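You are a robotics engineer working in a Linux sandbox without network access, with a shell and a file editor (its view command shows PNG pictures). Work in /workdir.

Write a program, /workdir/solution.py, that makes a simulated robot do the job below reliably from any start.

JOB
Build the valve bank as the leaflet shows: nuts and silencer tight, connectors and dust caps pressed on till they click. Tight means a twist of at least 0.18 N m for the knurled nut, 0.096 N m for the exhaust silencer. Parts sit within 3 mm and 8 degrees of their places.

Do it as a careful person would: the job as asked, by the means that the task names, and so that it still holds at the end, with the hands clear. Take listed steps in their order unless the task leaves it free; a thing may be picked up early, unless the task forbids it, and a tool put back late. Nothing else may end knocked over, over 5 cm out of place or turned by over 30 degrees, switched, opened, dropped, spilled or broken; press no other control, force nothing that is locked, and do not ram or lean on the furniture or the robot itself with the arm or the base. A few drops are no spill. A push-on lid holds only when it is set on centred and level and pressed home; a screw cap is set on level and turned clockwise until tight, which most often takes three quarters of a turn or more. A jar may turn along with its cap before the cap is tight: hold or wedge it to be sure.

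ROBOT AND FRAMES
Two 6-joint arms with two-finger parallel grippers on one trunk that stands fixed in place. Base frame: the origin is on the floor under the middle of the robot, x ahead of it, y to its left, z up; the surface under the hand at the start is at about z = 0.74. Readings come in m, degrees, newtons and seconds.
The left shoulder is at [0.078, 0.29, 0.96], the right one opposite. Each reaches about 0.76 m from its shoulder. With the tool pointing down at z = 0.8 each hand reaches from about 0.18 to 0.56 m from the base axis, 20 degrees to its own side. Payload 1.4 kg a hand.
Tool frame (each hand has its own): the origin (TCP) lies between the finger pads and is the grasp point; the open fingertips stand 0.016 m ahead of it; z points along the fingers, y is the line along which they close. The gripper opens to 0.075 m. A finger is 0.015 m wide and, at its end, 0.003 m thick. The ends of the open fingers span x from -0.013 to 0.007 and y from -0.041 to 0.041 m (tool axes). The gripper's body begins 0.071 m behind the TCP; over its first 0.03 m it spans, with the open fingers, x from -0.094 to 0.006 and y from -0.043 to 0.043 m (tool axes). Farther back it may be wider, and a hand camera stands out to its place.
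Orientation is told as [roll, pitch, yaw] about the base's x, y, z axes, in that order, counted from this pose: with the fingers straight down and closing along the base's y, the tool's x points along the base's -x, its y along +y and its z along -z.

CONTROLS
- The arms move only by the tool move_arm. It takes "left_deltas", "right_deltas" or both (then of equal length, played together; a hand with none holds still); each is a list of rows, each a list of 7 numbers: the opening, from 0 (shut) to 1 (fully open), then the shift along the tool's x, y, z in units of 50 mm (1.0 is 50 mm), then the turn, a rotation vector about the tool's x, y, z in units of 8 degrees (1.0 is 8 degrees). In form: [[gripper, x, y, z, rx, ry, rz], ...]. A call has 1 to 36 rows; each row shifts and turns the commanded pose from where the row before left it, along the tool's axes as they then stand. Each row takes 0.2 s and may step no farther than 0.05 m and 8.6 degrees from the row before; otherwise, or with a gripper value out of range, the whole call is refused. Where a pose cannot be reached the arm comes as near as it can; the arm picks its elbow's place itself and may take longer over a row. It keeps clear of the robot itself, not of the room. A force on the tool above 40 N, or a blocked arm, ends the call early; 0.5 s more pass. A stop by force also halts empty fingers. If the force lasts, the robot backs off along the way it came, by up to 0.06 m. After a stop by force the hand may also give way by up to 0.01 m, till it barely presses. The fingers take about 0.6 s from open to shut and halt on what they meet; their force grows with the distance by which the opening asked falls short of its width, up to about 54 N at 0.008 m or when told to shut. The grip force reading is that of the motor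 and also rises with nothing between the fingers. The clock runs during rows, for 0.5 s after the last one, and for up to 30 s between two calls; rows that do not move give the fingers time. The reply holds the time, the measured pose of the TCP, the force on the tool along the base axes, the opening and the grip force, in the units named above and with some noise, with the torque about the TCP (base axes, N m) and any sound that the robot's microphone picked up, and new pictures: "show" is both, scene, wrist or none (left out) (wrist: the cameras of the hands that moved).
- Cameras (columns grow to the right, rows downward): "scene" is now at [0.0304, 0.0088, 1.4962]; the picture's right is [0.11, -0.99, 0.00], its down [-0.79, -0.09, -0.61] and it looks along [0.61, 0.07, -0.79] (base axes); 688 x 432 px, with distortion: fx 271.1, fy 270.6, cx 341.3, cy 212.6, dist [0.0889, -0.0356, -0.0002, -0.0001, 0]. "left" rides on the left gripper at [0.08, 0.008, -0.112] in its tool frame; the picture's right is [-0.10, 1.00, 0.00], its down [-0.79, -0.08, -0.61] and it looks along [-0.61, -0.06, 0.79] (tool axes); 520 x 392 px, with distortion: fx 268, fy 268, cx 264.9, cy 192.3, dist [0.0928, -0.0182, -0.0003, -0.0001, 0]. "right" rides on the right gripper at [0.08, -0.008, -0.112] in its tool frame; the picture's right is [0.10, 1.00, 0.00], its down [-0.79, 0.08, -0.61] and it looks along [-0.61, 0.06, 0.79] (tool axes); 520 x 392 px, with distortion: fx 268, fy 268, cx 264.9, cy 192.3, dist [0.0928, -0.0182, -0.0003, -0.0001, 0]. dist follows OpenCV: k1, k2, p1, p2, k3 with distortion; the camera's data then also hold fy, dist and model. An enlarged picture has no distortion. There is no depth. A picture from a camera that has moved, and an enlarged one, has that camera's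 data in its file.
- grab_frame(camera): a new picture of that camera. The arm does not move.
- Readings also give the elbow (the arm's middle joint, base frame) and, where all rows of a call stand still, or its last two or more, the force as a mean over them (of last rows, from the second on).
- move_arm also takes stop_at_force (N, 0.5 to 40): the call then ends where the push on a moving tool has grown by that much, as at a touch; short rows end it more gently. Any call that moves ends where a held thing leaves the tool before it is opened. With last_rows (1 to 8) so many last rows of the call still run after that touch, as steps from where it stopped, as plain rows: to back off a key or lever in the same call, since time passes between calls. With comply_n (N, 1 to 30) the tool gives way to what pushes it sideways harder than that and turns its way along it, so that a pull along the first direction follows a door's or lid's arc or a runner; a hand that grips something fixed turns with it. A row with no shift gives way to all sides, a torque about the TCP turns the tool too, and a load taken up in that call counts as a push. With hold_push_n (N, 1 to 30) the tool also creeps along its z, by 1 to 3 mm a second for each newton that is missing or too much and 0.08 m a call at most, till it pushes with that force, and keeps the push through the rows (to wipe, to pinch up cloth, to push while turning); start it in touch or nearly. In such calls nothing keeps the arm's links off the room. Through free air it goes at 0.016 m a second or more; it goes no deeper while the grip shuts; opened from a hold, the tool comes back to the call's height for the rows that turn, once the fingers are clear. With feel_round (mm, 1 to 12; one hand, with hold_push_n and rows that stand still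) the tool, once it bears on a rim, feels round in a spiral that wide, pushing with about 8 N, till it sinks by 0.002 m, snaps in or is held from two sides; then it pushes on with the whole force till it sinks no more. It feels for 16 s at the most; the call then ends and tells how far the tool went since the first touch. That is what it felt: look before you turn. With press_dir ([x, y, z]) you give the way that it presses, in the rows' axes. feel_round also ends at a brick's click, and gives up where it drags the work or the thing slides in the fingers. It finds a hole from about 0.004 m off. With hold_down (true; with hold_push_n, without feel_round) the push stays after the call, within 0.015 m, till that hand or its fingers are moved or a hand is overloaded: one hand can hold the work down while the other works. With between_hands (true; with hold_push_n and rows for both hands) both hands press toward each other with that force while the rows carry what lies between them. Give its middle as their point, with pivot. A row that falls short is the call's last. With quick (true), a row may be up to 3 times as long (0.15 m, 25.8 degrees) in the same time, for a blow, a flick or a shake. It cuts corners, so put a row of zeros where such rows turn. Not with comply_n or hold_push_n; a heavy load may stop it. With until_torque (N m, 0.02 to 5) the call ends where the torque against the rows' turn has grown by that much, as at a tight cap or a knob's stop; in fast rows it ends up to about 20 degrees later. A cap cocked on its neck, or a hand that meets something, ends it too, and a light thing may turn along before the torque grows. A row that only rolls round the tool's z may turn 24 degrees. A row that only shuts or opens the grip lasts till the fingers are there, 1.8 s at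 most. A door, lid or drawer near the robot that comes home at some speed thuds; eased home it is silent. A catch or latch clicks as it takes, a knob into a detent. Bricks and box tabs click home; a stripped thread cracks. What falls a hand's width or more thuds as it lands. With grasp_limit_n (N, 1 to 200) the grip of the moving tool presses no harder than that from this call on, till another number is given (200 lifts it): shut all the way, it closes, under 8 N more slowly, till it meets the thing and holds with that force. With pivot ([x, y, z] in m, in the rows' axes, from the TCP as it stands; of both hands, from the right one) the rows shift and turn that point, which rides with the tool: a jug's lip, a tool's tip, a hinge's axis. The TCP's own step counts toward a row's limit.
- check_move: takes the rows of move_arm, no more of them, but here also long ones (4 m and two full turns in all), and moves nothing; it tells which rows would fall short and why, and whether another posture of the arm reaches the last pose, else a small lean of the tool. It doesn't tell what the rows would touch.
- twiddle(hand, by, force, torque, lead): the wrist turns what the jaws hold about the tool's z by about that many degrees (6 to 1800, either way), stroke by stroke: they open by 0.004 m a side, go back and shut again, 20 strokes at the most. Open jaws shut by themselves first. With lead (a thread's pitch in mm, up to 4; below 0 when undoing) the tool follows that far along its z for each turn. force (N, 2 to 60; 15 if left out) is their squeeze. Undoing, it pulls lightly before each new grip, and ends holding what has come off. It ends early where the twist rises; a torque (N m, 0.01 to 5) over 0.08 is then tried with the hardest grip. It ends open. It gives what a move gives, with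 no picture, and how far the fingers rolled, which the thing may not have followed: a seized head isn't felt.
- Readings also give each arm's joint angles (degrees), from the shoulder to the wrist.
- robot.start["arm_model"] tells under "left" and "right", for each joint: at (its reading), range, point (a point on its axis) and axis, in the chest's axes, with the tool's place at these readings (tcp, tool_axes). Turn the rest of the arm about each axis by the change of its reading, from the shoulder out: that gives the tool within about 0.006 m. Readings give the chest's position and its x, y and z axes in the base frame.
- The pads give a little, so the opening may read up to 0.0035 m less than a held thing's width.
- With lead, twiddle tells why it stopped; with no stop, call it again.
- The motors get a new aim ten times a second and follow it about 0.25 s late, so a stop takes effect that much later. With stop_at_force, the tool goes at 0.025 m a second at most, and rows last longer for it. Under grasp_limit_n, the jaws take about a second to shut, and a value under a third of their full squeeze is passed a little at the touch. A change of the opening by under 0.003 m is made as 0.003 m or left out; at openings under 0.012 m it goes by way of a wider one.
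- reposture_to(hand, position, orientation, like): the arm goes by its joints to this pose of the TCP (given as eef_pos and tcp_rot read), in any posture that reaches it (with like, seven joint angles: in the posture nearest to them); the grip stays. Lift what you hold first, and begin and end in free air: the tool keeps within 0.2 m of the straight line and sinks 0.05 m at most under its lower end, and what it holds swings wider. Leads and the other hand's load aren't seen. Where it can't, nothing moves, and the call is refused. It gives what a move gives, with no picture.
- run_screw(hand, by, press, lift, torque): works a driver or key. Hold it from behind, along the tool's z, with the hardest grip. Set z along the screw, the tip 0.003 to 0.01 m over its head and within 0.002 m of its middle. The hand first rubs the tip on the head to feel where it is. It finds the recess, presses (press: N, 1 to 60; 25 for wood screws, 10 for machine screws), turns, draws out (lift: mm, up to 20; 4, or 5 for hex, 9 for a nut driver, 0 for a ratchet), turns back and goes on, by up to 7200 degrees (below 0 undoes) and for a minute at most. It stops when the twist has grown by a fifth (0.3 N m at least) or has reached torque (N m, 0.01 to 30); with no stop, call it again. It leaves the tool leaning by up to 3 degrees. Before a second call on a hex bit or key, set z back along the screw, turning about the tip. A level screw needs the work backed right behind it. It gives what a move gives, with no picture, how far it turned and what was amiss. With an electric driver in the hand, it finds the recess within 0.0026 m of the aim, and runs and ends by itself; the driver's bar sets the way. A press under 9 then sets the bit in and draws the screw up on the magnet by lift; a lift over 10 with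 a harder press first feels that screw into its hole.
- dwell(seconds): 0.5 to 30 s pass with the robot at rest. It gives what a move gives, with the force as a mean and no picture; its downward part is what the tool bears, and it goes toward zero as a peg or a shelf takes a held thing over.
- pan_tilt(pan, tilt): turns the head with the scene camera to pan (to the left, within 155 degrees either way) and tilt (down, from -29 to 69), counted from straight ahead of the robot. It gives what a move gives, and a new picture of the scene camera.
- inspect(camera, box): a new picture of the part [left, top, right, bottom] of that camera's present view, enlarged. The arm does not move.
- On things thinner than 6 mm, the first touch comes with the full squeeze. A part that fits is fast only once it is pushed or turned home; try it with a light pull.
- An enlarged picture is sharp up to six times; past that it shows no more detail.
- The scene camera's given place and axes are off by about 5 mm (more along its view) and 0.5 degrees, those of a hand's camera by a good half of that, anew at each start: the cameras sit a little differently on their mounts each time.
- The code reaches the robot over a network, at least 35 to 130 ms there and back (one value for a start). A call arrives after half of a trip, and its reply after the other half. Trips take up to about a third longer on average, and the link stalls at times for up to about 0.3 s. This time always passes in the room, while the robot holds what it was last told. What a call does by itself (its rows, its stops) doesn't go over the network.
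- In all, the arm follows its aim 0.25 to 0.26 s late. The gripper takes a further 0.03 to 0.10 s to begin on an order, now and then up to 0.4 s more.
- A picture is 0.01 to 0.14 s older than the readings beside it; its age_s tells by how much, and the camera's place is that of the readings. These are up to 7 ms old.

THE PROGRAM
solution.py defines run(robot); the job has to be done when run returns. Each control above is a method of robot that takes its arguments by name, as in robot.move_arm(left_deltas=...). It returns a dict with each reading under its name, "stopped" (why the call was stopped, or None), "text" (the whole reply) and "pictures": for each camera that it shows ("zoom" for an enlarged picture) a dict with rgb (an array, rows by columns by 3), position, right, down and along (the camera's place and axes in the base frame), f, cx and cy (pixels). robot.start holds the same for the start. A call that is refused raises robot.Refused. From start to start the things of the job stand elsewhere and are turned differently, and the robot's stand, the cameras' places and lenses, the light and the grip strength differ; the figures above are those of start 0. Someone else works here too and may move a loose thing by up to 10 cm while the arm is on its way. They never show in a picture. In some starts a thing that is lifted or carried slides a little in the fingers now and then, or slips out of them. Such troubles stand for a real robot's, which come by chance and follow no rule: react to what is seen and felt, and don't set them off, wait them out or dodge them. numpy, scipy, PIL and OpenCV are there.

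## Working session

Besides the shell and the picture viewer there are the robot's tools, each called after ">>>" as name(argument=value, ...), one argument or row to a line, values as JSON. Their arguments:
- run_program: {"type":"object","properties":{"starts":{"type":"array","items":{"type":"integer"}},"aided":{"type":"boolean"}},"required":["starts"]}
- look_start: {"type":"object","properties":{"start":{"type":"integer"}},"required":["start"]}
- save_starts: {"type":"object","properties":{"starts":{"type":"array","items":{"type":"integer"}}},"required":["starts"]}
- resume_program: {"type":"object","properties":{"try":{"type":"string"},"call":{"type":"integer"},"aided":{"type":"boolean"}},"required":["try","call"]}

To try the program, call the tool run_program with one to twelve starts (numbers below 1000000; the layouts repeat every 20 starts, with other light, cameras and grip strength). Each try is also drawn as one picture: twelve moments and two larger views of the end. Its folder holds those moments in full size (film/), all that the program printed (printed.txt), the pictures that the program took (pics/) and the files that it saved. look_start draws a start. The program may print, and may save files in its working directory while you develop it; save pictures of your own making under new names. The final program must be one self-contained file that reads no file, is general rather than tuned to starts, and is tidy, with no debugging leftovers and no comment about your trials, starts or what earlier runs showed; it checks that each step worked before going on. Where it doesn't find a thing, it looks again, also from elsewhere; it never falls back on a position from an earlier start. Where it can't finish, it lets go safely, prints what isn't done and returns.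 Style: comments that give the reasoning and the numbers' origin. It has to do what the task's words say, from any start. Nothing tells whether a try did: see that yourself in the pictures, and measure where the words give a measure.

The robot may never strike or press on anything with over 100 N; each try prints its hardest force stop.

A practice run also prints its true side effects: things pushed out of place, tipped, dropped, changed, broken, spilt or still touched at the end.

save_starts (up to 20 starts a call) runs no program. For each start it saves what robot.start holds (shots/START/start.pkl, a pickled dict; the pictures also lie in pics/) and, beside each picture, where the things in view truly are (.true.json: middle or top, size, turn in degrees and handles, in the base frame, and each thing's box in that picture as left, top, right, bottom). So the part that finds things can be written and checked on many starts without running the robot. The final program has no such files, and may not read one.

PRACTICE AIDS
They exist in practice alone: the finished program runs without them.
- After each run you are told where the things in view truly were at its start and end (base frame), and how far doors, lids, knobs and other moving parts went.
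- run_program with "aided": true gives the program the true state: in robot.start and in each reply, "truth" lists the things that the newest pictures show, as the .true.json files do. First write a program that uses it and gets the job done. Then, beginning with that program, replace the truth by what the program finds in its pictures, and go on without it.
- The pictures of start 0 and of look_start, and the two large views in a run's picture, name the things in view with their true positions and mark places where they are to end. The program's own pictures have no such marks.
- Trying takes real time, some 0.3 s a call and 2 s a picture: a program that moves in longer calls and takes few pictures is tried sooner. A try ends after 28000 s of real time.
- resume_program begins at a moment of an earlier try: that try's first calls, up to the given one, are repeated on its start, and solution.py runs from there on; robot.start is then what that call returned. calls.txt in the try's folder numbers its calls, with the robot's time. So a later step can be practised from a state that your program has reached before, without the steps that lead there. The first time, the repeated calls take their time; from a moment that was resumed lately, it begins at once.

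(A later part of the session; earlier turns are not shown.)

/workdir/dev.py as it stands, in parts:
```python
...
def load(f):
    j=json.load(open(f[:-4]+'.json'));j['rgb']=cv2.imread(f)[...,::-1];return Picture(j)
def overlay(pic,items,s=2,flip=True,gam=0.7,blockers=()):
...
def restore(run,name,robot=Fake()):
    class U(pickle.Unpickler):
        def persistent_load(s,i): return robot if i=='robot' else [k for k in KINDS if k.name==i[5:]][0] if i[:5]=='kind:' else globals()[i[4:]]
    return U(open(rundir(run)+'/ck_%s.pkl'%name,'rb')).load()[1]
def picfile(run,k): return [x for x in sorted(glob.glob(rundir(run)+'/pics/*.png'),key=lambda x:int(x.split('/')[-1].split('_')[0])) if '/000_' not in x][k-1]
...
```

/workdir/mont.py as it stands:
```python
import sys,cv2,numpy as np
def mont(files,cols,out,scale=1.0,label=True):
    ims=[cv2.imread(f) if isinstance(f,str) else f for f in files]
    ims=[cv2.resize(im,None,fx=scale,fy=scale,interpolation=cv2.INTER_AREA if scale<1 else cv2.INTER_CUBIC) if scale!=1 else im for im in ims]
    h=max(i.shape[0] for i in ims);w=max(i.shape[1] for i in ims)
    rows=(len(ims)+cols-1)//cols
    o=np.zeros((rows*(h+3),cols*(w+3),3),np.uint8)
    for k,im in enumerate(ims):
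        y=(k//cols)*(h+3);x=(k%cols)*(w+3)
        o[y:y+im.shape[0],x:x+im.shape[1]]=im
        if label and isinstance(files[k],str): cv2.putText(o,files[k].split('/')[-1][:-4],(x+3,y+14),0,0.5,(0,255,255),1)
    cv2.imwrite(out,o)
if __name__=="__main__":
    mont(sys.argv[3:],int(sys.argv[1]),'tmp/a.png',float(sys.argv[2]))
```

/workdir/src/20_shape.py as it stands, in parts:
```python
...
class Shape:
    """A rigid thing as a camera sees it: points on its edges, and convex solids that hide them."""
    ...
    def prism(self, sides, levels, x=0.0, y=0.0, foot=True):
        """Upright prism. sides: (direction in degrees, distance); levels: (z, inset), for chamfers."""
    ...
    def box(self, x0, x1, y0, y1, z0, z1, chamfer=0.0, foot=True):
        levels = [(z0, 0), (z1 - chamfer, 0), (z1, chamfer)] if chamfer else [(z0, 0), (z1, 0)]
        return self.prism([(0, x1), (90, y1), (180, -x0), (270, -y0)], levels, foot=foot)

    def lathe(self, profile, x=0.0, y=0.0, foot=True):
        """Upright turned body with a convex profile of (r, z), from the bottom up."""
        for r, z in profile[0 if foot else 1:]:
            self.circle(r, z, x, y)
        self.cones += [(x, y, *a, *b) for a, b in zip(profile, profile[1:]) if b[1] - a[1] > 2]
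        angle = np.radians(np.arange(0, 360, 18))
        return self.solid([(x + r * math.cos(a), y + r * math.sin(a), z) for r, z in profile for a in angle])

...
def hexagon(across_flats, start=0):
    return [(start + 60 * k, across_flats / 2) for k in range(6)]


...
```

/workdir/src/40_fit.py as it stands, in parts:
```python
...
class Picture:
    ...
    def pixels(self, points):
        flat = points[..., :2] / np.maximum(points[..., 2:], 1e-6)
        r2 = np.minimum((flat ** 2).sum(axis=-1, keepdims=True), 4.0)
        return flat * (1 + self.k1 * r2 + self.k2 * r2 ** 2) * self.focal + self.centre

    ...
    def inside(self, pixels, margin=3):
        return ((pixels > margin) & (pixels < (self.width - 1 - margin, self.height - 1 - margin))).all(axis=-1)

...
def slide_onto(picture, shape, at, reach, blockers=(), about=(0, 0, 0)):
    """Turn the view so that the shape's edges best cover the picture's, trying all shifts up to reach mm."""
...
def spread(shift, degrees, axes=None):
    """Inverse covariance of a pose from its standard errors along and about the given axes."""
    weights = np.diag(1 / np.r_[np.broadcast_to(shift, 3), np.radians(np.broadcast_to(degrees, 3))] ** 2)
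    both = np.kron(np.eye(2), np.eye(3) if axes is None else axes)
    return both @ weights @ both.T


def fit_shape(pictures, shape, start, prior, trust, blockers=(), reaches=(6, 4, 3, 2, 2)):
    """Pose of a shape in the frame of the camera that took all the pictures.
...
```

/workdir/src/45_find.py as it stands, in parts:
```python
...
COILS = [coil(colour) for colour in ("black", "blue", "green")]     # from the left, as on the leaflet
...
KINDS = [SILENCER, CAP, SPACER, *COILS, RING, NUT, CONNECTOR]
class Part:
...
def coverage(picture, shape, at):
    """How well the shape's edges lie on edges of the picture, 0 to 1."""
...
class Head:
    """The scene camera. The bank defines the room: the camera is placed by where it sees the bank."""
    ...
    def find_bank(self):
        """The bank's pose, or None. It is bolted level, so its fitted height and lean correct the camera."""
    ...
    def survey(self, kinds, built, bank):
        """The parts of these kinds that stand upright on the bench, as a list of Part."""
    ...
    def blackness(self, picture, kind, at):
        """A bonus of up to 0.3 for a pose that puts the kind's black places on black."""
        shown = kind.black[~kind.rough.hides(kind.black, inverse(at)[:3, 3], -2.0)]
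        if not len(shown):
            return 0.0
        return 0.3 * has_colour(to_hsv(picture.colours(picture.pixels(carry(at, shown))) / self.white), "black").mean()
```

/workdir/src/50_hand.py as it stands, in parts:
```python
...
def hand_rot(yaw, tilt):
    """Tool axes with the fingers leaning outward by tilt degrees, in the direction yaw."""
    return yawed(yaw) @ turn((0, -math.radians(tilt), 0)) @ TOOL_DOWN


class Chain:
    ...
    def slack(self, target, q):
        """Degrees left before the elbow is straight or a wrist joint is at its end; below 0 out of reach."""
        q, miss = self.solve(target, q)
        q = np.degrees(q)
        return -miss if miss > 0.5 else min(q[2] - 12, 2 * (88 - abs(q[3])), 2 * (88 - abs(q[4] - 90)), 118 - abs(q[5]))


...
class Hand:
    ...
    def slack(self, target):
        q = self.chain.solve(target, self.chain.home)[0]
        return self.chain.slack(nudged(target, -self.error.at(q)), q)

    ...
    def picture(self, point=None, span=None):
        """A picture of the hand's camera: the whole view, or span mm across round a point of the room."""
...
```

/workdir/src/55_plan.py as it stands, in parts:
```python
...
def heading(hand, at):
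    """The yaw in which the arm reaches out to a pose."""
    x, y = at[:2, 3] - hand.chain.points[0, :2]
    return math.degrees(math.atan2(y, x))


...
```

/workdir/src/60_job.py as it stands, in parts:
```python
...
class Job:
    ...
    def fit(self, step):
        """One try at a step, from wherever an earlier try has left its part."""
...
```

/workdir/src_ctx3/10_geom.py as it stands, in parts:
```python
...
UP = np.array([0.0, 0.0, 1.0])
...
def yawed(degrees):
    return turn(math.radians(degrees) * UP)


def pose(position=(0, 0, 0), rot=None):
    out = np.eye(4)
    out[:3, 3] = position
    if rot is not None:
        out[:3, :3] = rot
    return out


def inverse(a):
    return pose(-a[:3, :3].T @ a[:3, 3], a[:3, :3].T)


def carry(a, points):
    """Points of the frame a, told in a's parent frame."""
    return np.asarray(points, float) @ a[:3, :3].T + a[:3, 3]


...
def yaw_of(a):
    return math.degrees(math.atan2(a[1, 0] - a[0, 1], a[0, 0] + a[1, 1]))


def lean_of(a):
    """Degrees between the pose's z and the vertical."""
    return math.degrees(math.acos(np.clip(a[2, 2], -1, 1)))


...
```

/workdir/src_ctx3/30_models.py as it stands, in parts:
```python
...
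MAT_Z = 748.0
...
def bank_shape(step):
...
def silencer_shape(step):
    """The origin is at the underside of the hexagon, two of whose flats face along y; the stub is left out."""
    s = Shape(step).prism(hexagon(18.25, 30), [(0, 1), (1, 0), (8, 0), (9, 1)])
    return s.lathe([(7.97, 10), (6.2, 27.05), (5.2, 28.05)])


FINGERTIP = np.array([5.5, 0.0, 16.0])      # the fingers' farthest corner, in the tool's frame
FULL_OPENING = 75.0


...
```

View /workdir/tmp/a.png

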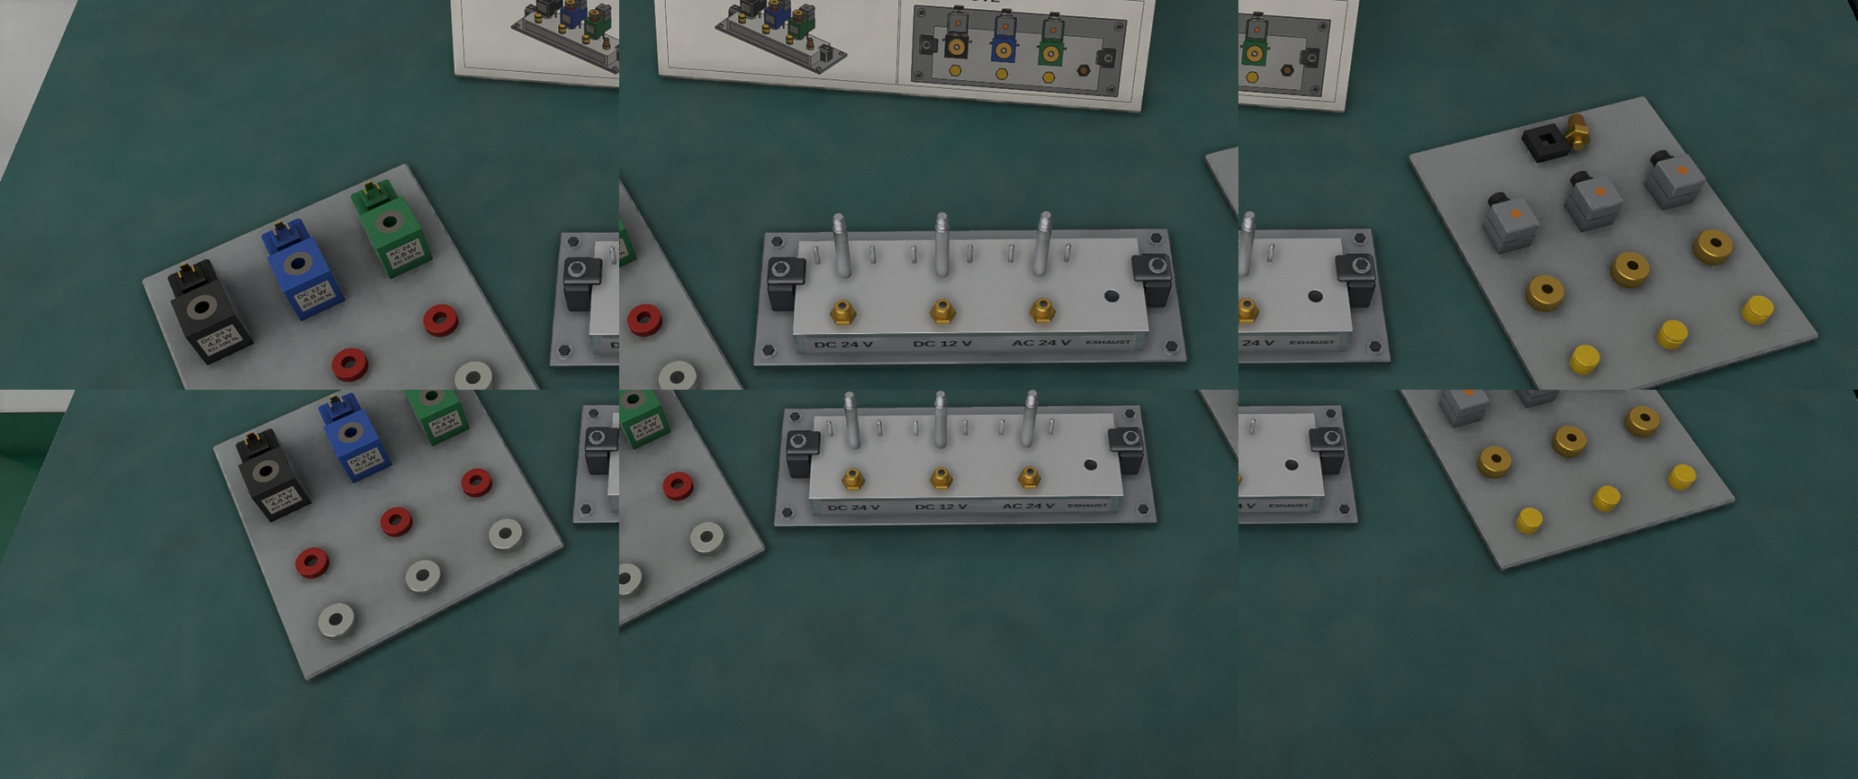

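```bash
cd /workdir
cp -r src src_ctx4; cat > t41.py <<'E'
from dev import *
job=restore('022_start105','mishap32')
for hand,spot in ((job.hands[1],(340,0,756)),(job.hands[1],(340,-60,756)),(job.hands[1],(430,-300,756)),(job.hands[1],(540,-330,756))):
    h=heading(hand,pose(spot));print(spot,'heading %.0f'%h)
    t0=time.time()
    print('     '+''.join('%5d'%y for y in range(-120,121,15)))
    for tilt in (-50,-40,-30,-15,0,15,30,45,55):
        print('%4d '%tilt+''.join('%5.0f'%max(-9,hand.slack(pose(np.array(spot)-hand_rot(h+y,tilt)@(1,0,12),hand_rot(h+y,tilt)))) for y in range(-120,121,15)))
    print(time.time()-t0)
E
python3 t41.py
```

```text
(340, 0, 756) heading 47
      -120 -105  -90  -75  -60  -45  -30  -15    0   15   30   45   60   75   90  105  120
 -50    14   37   53    3   -9   -9   -9   -9   -9   -9   -9   -9   -9   -9   45   46   24
 -40    12   32   49   31   -9   -9   -9   -9   -9   -9   -9   -9   -9   24   58   41   21
 -30    10   28   44   51   22   -9   -9   -9   -9   -9   -9   -9   18   46   52   36   19
 -15     5   21   37   51   58   45   33   25   22   25   32   43   56   59   45   30   14
   0    -2   15   30   45   59   73   71   70   69   70   71   74   67   53   39   24    8
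  15    -9    8   23   39   54   69   84   92   92   92   91   78   63   47   32   16    1
  30    -9   -3   15   33   50   67   83   99  112  107   92   76   59   42   24    8   -9
  45    -9   -9    5   25   47   67   84  100  110  108   93   76   56   35   14   -9   -9
  55    -9   -9   -9   19   45   69   87   73   65   71   92   78   55   29    5   -9   -9
0.9063656330108643
(340, -60, 756) heading 41
      -120 -105  -90  -75  -60  -45  -30  -15    0   15   30   45   60   75   90  105  120
 -50    19   41   59   26   -9   -9   -9   -9   -9   -9   -9   -9   -9   20   59   50   29
 -40    16   35   52   48   19   -9   -9   -9   -9   -9   -9   -9   14   43   61   44   25
 -30    12   30   46   60   44   24    7   -9   -9   -9    4   21   40   63   54   39   22
 -15     7   23   38   52   66   63   54   49   46   48   53   62   72   61   47   32   16
   0     0   16   31   45   60   73   87   85   85   85   86   82   68   54   39   24    9
  15    -9    8   23   39   54   69   84   99  105  105   93   78   63   47   32   16    1
  30    -9   -6   14   32   49   66   83   98  114  107   92   75   58   41   23    7   -9
  45    -9   -9    3   23   45   65   83   99   99  104   92   74   54   33   12   -9   -9
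  55    -9   -9   -9   15   41   66   85   59   50   57   81   75   52   26    3   -9   -9
0.8195765018463135
(430, -300, 756) heading 0
      -120 -105  -90  -75  -60  -45  -30  -15    0   15   30   45   60   75   90  105  120
 -50    21   43   60   25   -9   -9   -9   -9   -9   -9   -9   -9   -9   24   62   49   27
 -40    17   37   53   47   19   -9   -9   -9   -9   -9   -9   -9   18   46   60   43   24
 -30    14   31   47   61   43   24    8   -9   -9   -9    7   23   43   65   54   38   20
 -15     8   24   39   53   67   63   55   50   48   50   55   63   73   60   46   31   15
   0     1   17   32   46   61   74   87   86   86   86   87   81   67   53   38   23    8
  15    -9    9   24   40   55   70   85  100  106  105   92   77   62   46   31   15   -0
  30    -9   -2   16   33   50   68   84  100  115  106   90   74   57   39   22    6   -9
  45    -9   -9    4   24   46   66   84  100   98  104   91   73   52   31   11   -9   -9
  55    -9   -9   -9   17   43   67   84   58   49   57   83   74   50   24    1   -9   -9
0.7957956790924072
(540, -330, 756) heading -4
      -120 -105  -90  -75  -60  -45  -30  -15    0   15   30   45   60   75   90  105  120
 -50    10   33   13   -9   -9   -9   -9   -9   -9   -9   -9   -9   -9   -9   -9   40   16
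 -40     9   29   37   -9   -9   -9   -9   -9   -9   -9   -9   -9   -9   -9   37   36   16
 -30     8   26   42   -9   -9   -9   -9   -9   -9   -9   -9   -9   -9   -9   47   32   14
 -15     5   21   36   39   11   -9   -9   -9   -9   -9   -9   -9   11   39   42   27   11
   0    -0   15   30   45   48   43   38   35   34   35   38   43   48   51   37   21    6
  15    -9    9   25   40   56   67   68   69   69   69   68   67   62   46   31   15   -0
  30    -9    1   18   35   53   69   85   91   92   92   89   76   59   41   24    7   -9
  45    -9   -9    9   30   51   70   87  101  110  108   93   77   57   36   15   -9   -9
  55    -9   -9    1   25   51   73   90   93   87   93   96   79   57   31    7   -9   -9
1.0767488479614258
```

```bash
cd /workdir; python3 - <<'E'
import re
def sub(f,a,b,n=1):
    s=open(f).read(); assert s.count(a)>=1,(f,a); assert n==0 or s.count(a)==n,(f,a,s.count(a)); open(f,'w').write(s.replace(a,b))
# ---- geometry
sub('src/10_geom.py','''def lean_of(a):''','''def bearing(v):
    return math.degrees(math.atan2(v[1], v[0]))


def lean_of(a):''')
# ---- models
sub('src/30_models.py','''    """The origin is at the underside of the hexagon, two of whose flats face along y; the stub is left out."""
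    s = Shape(step).prism(hexagon(18.25, 30), [(0, 1), (1, 0), (8, 0), (9, 1)])
    return s.lathe([(7.97, 10), (6.2, 27.05), (5.2, 28.05)])
''','''    """The origin is at the underside of the hexagon, two of whose flats face along y."""
    s = Shape(step).prism(hexagon(18.25, 30), [(0, 1), (1, 0), (8, 0), (9, 1)])
    return s.lathe([(7.97, 10), (6.2, 27.05), (5.2, 28.05)]).lathe([(4.9, -8), (4.9, 0)])


def holder_shape(step):
    return Shape(step).box(-14, 14, -14, 14, 0, 10)
''')
sub('src/30_models.py','''FULL_OPENING = 75.0
''','''PAD = np.array([1.0, 0.0, 12.0])            # as near the fingers' end as a grip holds at any tilt
# What comes lowest as the hand tilts: the fingers' two corners, and with 4 mm to spare the body's and the camera's.
HAND_CORNERS = np.array([FINGERTIP, (-6.9, 0, 12.8), (-97, 0, -68), (105, 0, -95)])
FULL_OPENING = 75.0
''')
E
cat > t42.py <<'E'
from dev import *
# shares of true and false sightings in stored surveys, for tighter and looser priors
import sys
runs=['019_start2','019_start4','021_start101','021_start103','022_start105','022_start106','022_start107','022_start108']
class R:
    def __init__(s,run): s.run=run;s.k=0
    def nxt(s):
        s.k+=1;f=picfile(s.run,s.k);j=json.load(open(f[:-4]+'.json'));j['rgb']=cv2.imread(f)[...,::-1];return {'pictures':{'scene':j,'zoom':j}}
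    def pan_tilt(s,**k): return s.nxt()
    def inspect(s,**k): return s.nxt()
def examine(self,picture,kind,top):
    back = inverse(self.camera)
    trust = spread((3, 3, DZ), (LEAN, LEAN, 8 if kind.period else 0.5), back[:3, :3])
    guesses = [back @ pose(top - kind.height * UP, yawed(yaw)) for yaw in np.arange(0, kind.period or 1, 10)]
    guesses.sort(key=lambda at: -coverage(picture, kind.rough, at) - self.blackness(picture, kind, at))
    fits = [fit_shape([picture], kind.rough, slide_onto(picture, kind.rough, at, 12), at, trust, reaches=REACH) for at in guesses[:3]]
    best = max(fits, key=lambda fit: fit.share + self.blackness(picture, kind, fit.at))
    seen = self.camera @ best.at
    whole = picture.inside(picture.pixels(carry(best.at, kind.rough.points))).all()
    if whole: ALL.append((kind.name,best.share,seen[:3,3]))
    return best.share * whole, Part(kind, pose((*seen[:2, 3], MAT_Z + kind.stand), yawed(yaw_of(seen))))
Head.examine=examine
for DZ,LEAN,REACH in ((0.5,0.5,(6,5,4,3,2,2)),(3,3,(6,5,4,3,3,2,2,2))):
  print(DZ,LEAN)
  for run in runs:
    ALL=[];h=Head(R(run));bank=h.find_bank();parts=h.survey(KINDS,bank_shape(1.5),bank)
    best={}
    for n,s,p in sorted(ALL,key=lambda e:-e[1]):
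        if not any(np.linalg.norm(p[:2]-q[:2])<15 for _,q in best.get(n,[])): best.setdefault(n,[]).append((s,p))
    print(run,len(parts),' '.join('%s:%s'%(n[:5],'/'.join('%.0f'%(100*s) for s,_ in v[:5])) for n,v in sorted(best.items())))
E
python3 t42.py
```

```text
0.5 0.5
019_start2 19 black:73/23/23 blue :83 conne:71/65/65 dust :79/73/71 green:81 nut:81/81/80 seal :86/86/86 silen:72 space:77/75/69/47/39
019_start4 16 black:76 blue :79 conne:65 dust :75/73/71 green:80 nut:83/80/76 seal :86/86/86 space:76/73/72
021_start101 19 black:74 blue :81 conne:72/71/70 dust :80/76/72 green:80 nut:78/77/77 seal :87/86/85 silen:68 space:74/69/65/42/40
021_start103 19 black:60 blue :76 conne:64/64/61 dust :70/70/59 green:74 nut:76/74/74 seal :86/86/84 silen:66/40/25 space:70/69/64/44/42
022_start105 19 black:69 blue :77 conne:74/69/63 dust :75/71/71 green:75 nut:75/75/74 seal :87/86/83 silen:66/32 space:73/69/65/43/39
022_start106 19 black:71 blue :79 conne:72/69/68 dust :72/72/69 green:75 nut:77/77/77 seal :87/86/85 silen:70 space:73/70/68/44/43
022_start107 17 black:48 blue :53 conne:70/69/65 dust :74/72/71 green:51 nut:80/76/75 seal :87/86/85 silen:68/38 space:71/70/69/46/40
022_start108 19 black:68 blue :77 conne:72/69/60 dust :72/71/66 green:79 nut:78/77/74 seal :86/85/84 silen:71/34 space:76/71/63/39/39
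3 3
019_start2 19 black:85/23/22 blue :79 conne:71/69/68 dust :78/77/73 green:82 nut:81/80/79 seal :86/86/86 silen:71 space:77/75/70/46/41
019_start4 16 black:80 blue :82 conne:65 dust :76/75/74 green:84 nut:80/78/78 seal :86/86/85 space:78/76/73
021_start101 19 black:85 blue :82 conne:73/72/70 dust :76/75/75 green:83 nut:78/75/75 seal :86/84/84 silen:69 space:75/69/65/43/40
021_start103 19 black:70 blue :81 conne:66/64/62 dust :73/70/63 green:79 nut:74/73/72 seal :85/84/83 silen:67/43/35 space:69/69/64/45/43
022_start105 19 black:71 blue :83 conne:73/69/64 dust :76/75/74 green:80 nut:75/75/74 seal :85/84/83 silen:63/29 space:73/71/65/46/42
022_start106 19 black:84 blue :82 conne:72/69/66 dust :78/77/75 green:81 nut:77/76/74 seal :85/85/85 silen:70 space:73/72/68/48/43
022_start107 17 black:50 blue :59 conne:69/68/65 dust :75/75/73 green:52 nut:80/77/76 seal :84/84/83 silen:66/45 space:71/71/70/46/43
022_start108 19 black:73 blue :82 conne:69/69/61 dust :75/73/67 green:79 nut:77/76/74 seal :85/84/83 silen:65/34 space:75/71/63/41/40
```

```bash
cd /workdir; for r in 107 108 106; do awk '/==== left coil/,/==== left seal/' runs/022_start$r/log.txt | grep -E "part p|load p|fitted p" | cut -c1-120 | head -12; echo; done; cat >> t42.py <<'E'
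E
cat > t43.py <<'E'
exec(open('t42.py').read().split("for DZ,LEAN,REACH in")[0])
DZ,LEAN,REACH=3,3,(6,5,4,3,3,2,2,2)
ims=[]
def examine(self,picture,kind,top):
    back = inverse(self.camera)
    trust = spread((3, 3, DZ), (LEAN, LEAN, 8 if kind.period else 0.5), back[:3, :3])
    guesses = [back @ pose(top - kind.height * UP, yawed(yaw)) for yaw in np.arange(0, kind.period or 1, 10)]
    guesses.sort(key=lambda at: -coverage(picture, kind.rough, at) - self.blackness(picture, kind, at))
    fits = [fit_shape([picture], kind.rough, slide_onto(picture, kind.rough, at, 12), at, trust, reaches=REACH) for at in guesses[:3]]
    best = max(fits, key=lambda fit: fit.share + self.blackness(picture, kind, fit.at))
    seen = self.camera @ best.at
    whole = picture.inside(picture.pixels(carry(best.at, kind.rough.points))).all()
    if whole:
        print(kind.name,[round(f.share,2) for f in fits],seen[:3,3],lean_of(seen),yaw_of(seen))
        u,v=(picture.pixels(carry(best.at,(15,0,22)))*5).astype(int)
        ims.append(np.pad(overlay(picture,[(kind.rough,best.at)],5,False),((400,400),(400,400),(0,0)))[v+80:v+720,u+130:u+670])
    return best.share * whole, Part(kind, pose((*seen[:2, 3], MAT_Z + kind.stand), yawed(yaw_of(seen))))
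Head.examine=examine
h=Head(R('022_start107'));bank=h.find_bank();h.survey(COILS,bank_shape(1.5),bank)
mont(ims[:3],3,'tmp/a.png')
E
python3 t43.py
```

```text
  part p134 0.85 800 [ 0.33  1.28 -1.59  0.27  0.25  0.22]
  part p135 0.9 545 [-0.18 -0.08  1.    0.02  0.05  0.12]
  load p136 0.96 504 [ 0.17  0.23 -0.36 -0.11  0.07  0.07] w 35.7
  load p139 0.98 504 [ 0.08  0.02 -0.03  0.06 -0.02 -0.02] w 35.7
  fitted p141 left coil 0.87 521 [ 0.02  0.17 -0.17] slide -1.3 lean 1.5 yaw -0.2
  part p142 0.86 785 [ 0.85  0.7  -0.3   0.1   0.25  2.17]
  part p143 0.91 550 [-0.08  1.19  0.21  0.06 -0.06  0.18]
  load p144 0.95 460 [ 1.05 -0.24  2.24  0.2  -0.59 -0.11] w 35.7
  load p147 0.74 547 [-1.14 -0.12 -3.89 -0.32  1.72 -0.18] w 35.7
  fitted p149 middle coil 0.91 549 [0.02 0.32 0.  ] slide -0.6 lean 1.7 yaw 0.2
  part p150 0.78 698 [-0.18  1.48 -0.57  0.3   0.35  0.25]
  part p151 0.88 567 [ 0.13  0.06  0.42 -0.02 -0.08  0.03]

  part p97 0.93 794 [ 0.84  1.58 -0.12  0.13  0.11 -0.22]
  part p98 0.97 552 [-0.03 -0.23 -0.01 -0.05  0.1   0.  ]
  load p99 0.94 487 [-1.05  0.64  0.84  0.35  0.08 -0.03] w 35.7
  load p102 0.94 491 [-0.04 -0.    0.02  0.    0.07  0.01] w 35.7
  fitted p104 left coil 0.89 524 [0.   0.05 0.46] slide -2.1 lean 0.7 yaw 0.0
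  part p105 0.89 779 [ 0.61  1.05 -0.14  0.11  0.17 -0.13]
  part p106 0.88 557 [-0.02 -0.01  0.23  0.04 -0.1   0.01]
  load p107 0.93 481 [ 1.21  0.25  1.24 -0.07 -0.17  0.09] w 35.7
  load p110 0.94 502 [-0.08  0.06  0.05  0.07 -0.02 -0.04] w 35.7
  fitted p112 middle coil 0.92 554 [0.01 0.23 0.04] slide -0.5 lean 1.6 yaw -0.1
  part p113 0.81 677 [ 0.63  0.59 -0.05  0.12  0.16 -0.15]
  part p114 0.8 551 [-0.25  0.13  0.07  0.04  0.01  0.04]

  part p104 0.88 785 [ 1.9  -1.01 -0.2   0.13  0.17 -0.12]
  part p105 0.97 546 [0.13 0.67 0.38 0.03 0.07 0.15]
  load p106 0.96 494 [ 0.1   0.24  1.59  0.05  0.07 -0.02] w 35.7
  load p109 0.95 506 [ 0.01  0.    0.03  0.05 -0.05  0.01] w 35.7
  fitted p111 left coil 0.91 524 [ 0.03  0.27 -0.05] slide -1.2 lean 1.4 yaw 0.0
  part p112 0.93 777 [ 1.79 -0.04 -0.15  0.15  0.25  0.11]
  part p113 0.92 556 [-0.14 -0.24  0.18 -0.07 -0.14 -0.08]
  load p114 0.95 480 [ 0.98 -0.04  1.75  0.21 -0.02  0.33] w 35.7
  load p117 0.94 508 [-0.08  0.05  0.06  0.08  0.   -0.03] w 35.7
  fitted p119 middle coil 0.94 552 [0.03 0.33 0.02] slide -0.4 lean 1.3 yaw -0.2
  part p120 0.84 677 [ 1.23 -0.38 -0.27  0.11  0.16  0.18]
  part p121 0.83 537 [-0.24  0.06  0.05  0.04  0.08 -0.  ]

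black coil [np.float64(0.5), np.float64(0.44), np.float64(0.34)] [529.43 361.55 748.88] 2.170161526707059 10.384071122814058
blue coil [np.float64(0.59), np.float64(0.51), np.float64(0.47)] [546.22 292.25 747.01] 1.8411646623649576 10.39372805976381
green coil [np.float64(0.52), np.float64(0.51), np.float64(0.41)] [562.04 222.27 748.22] 1.682443544644846 10.847787729164148
```

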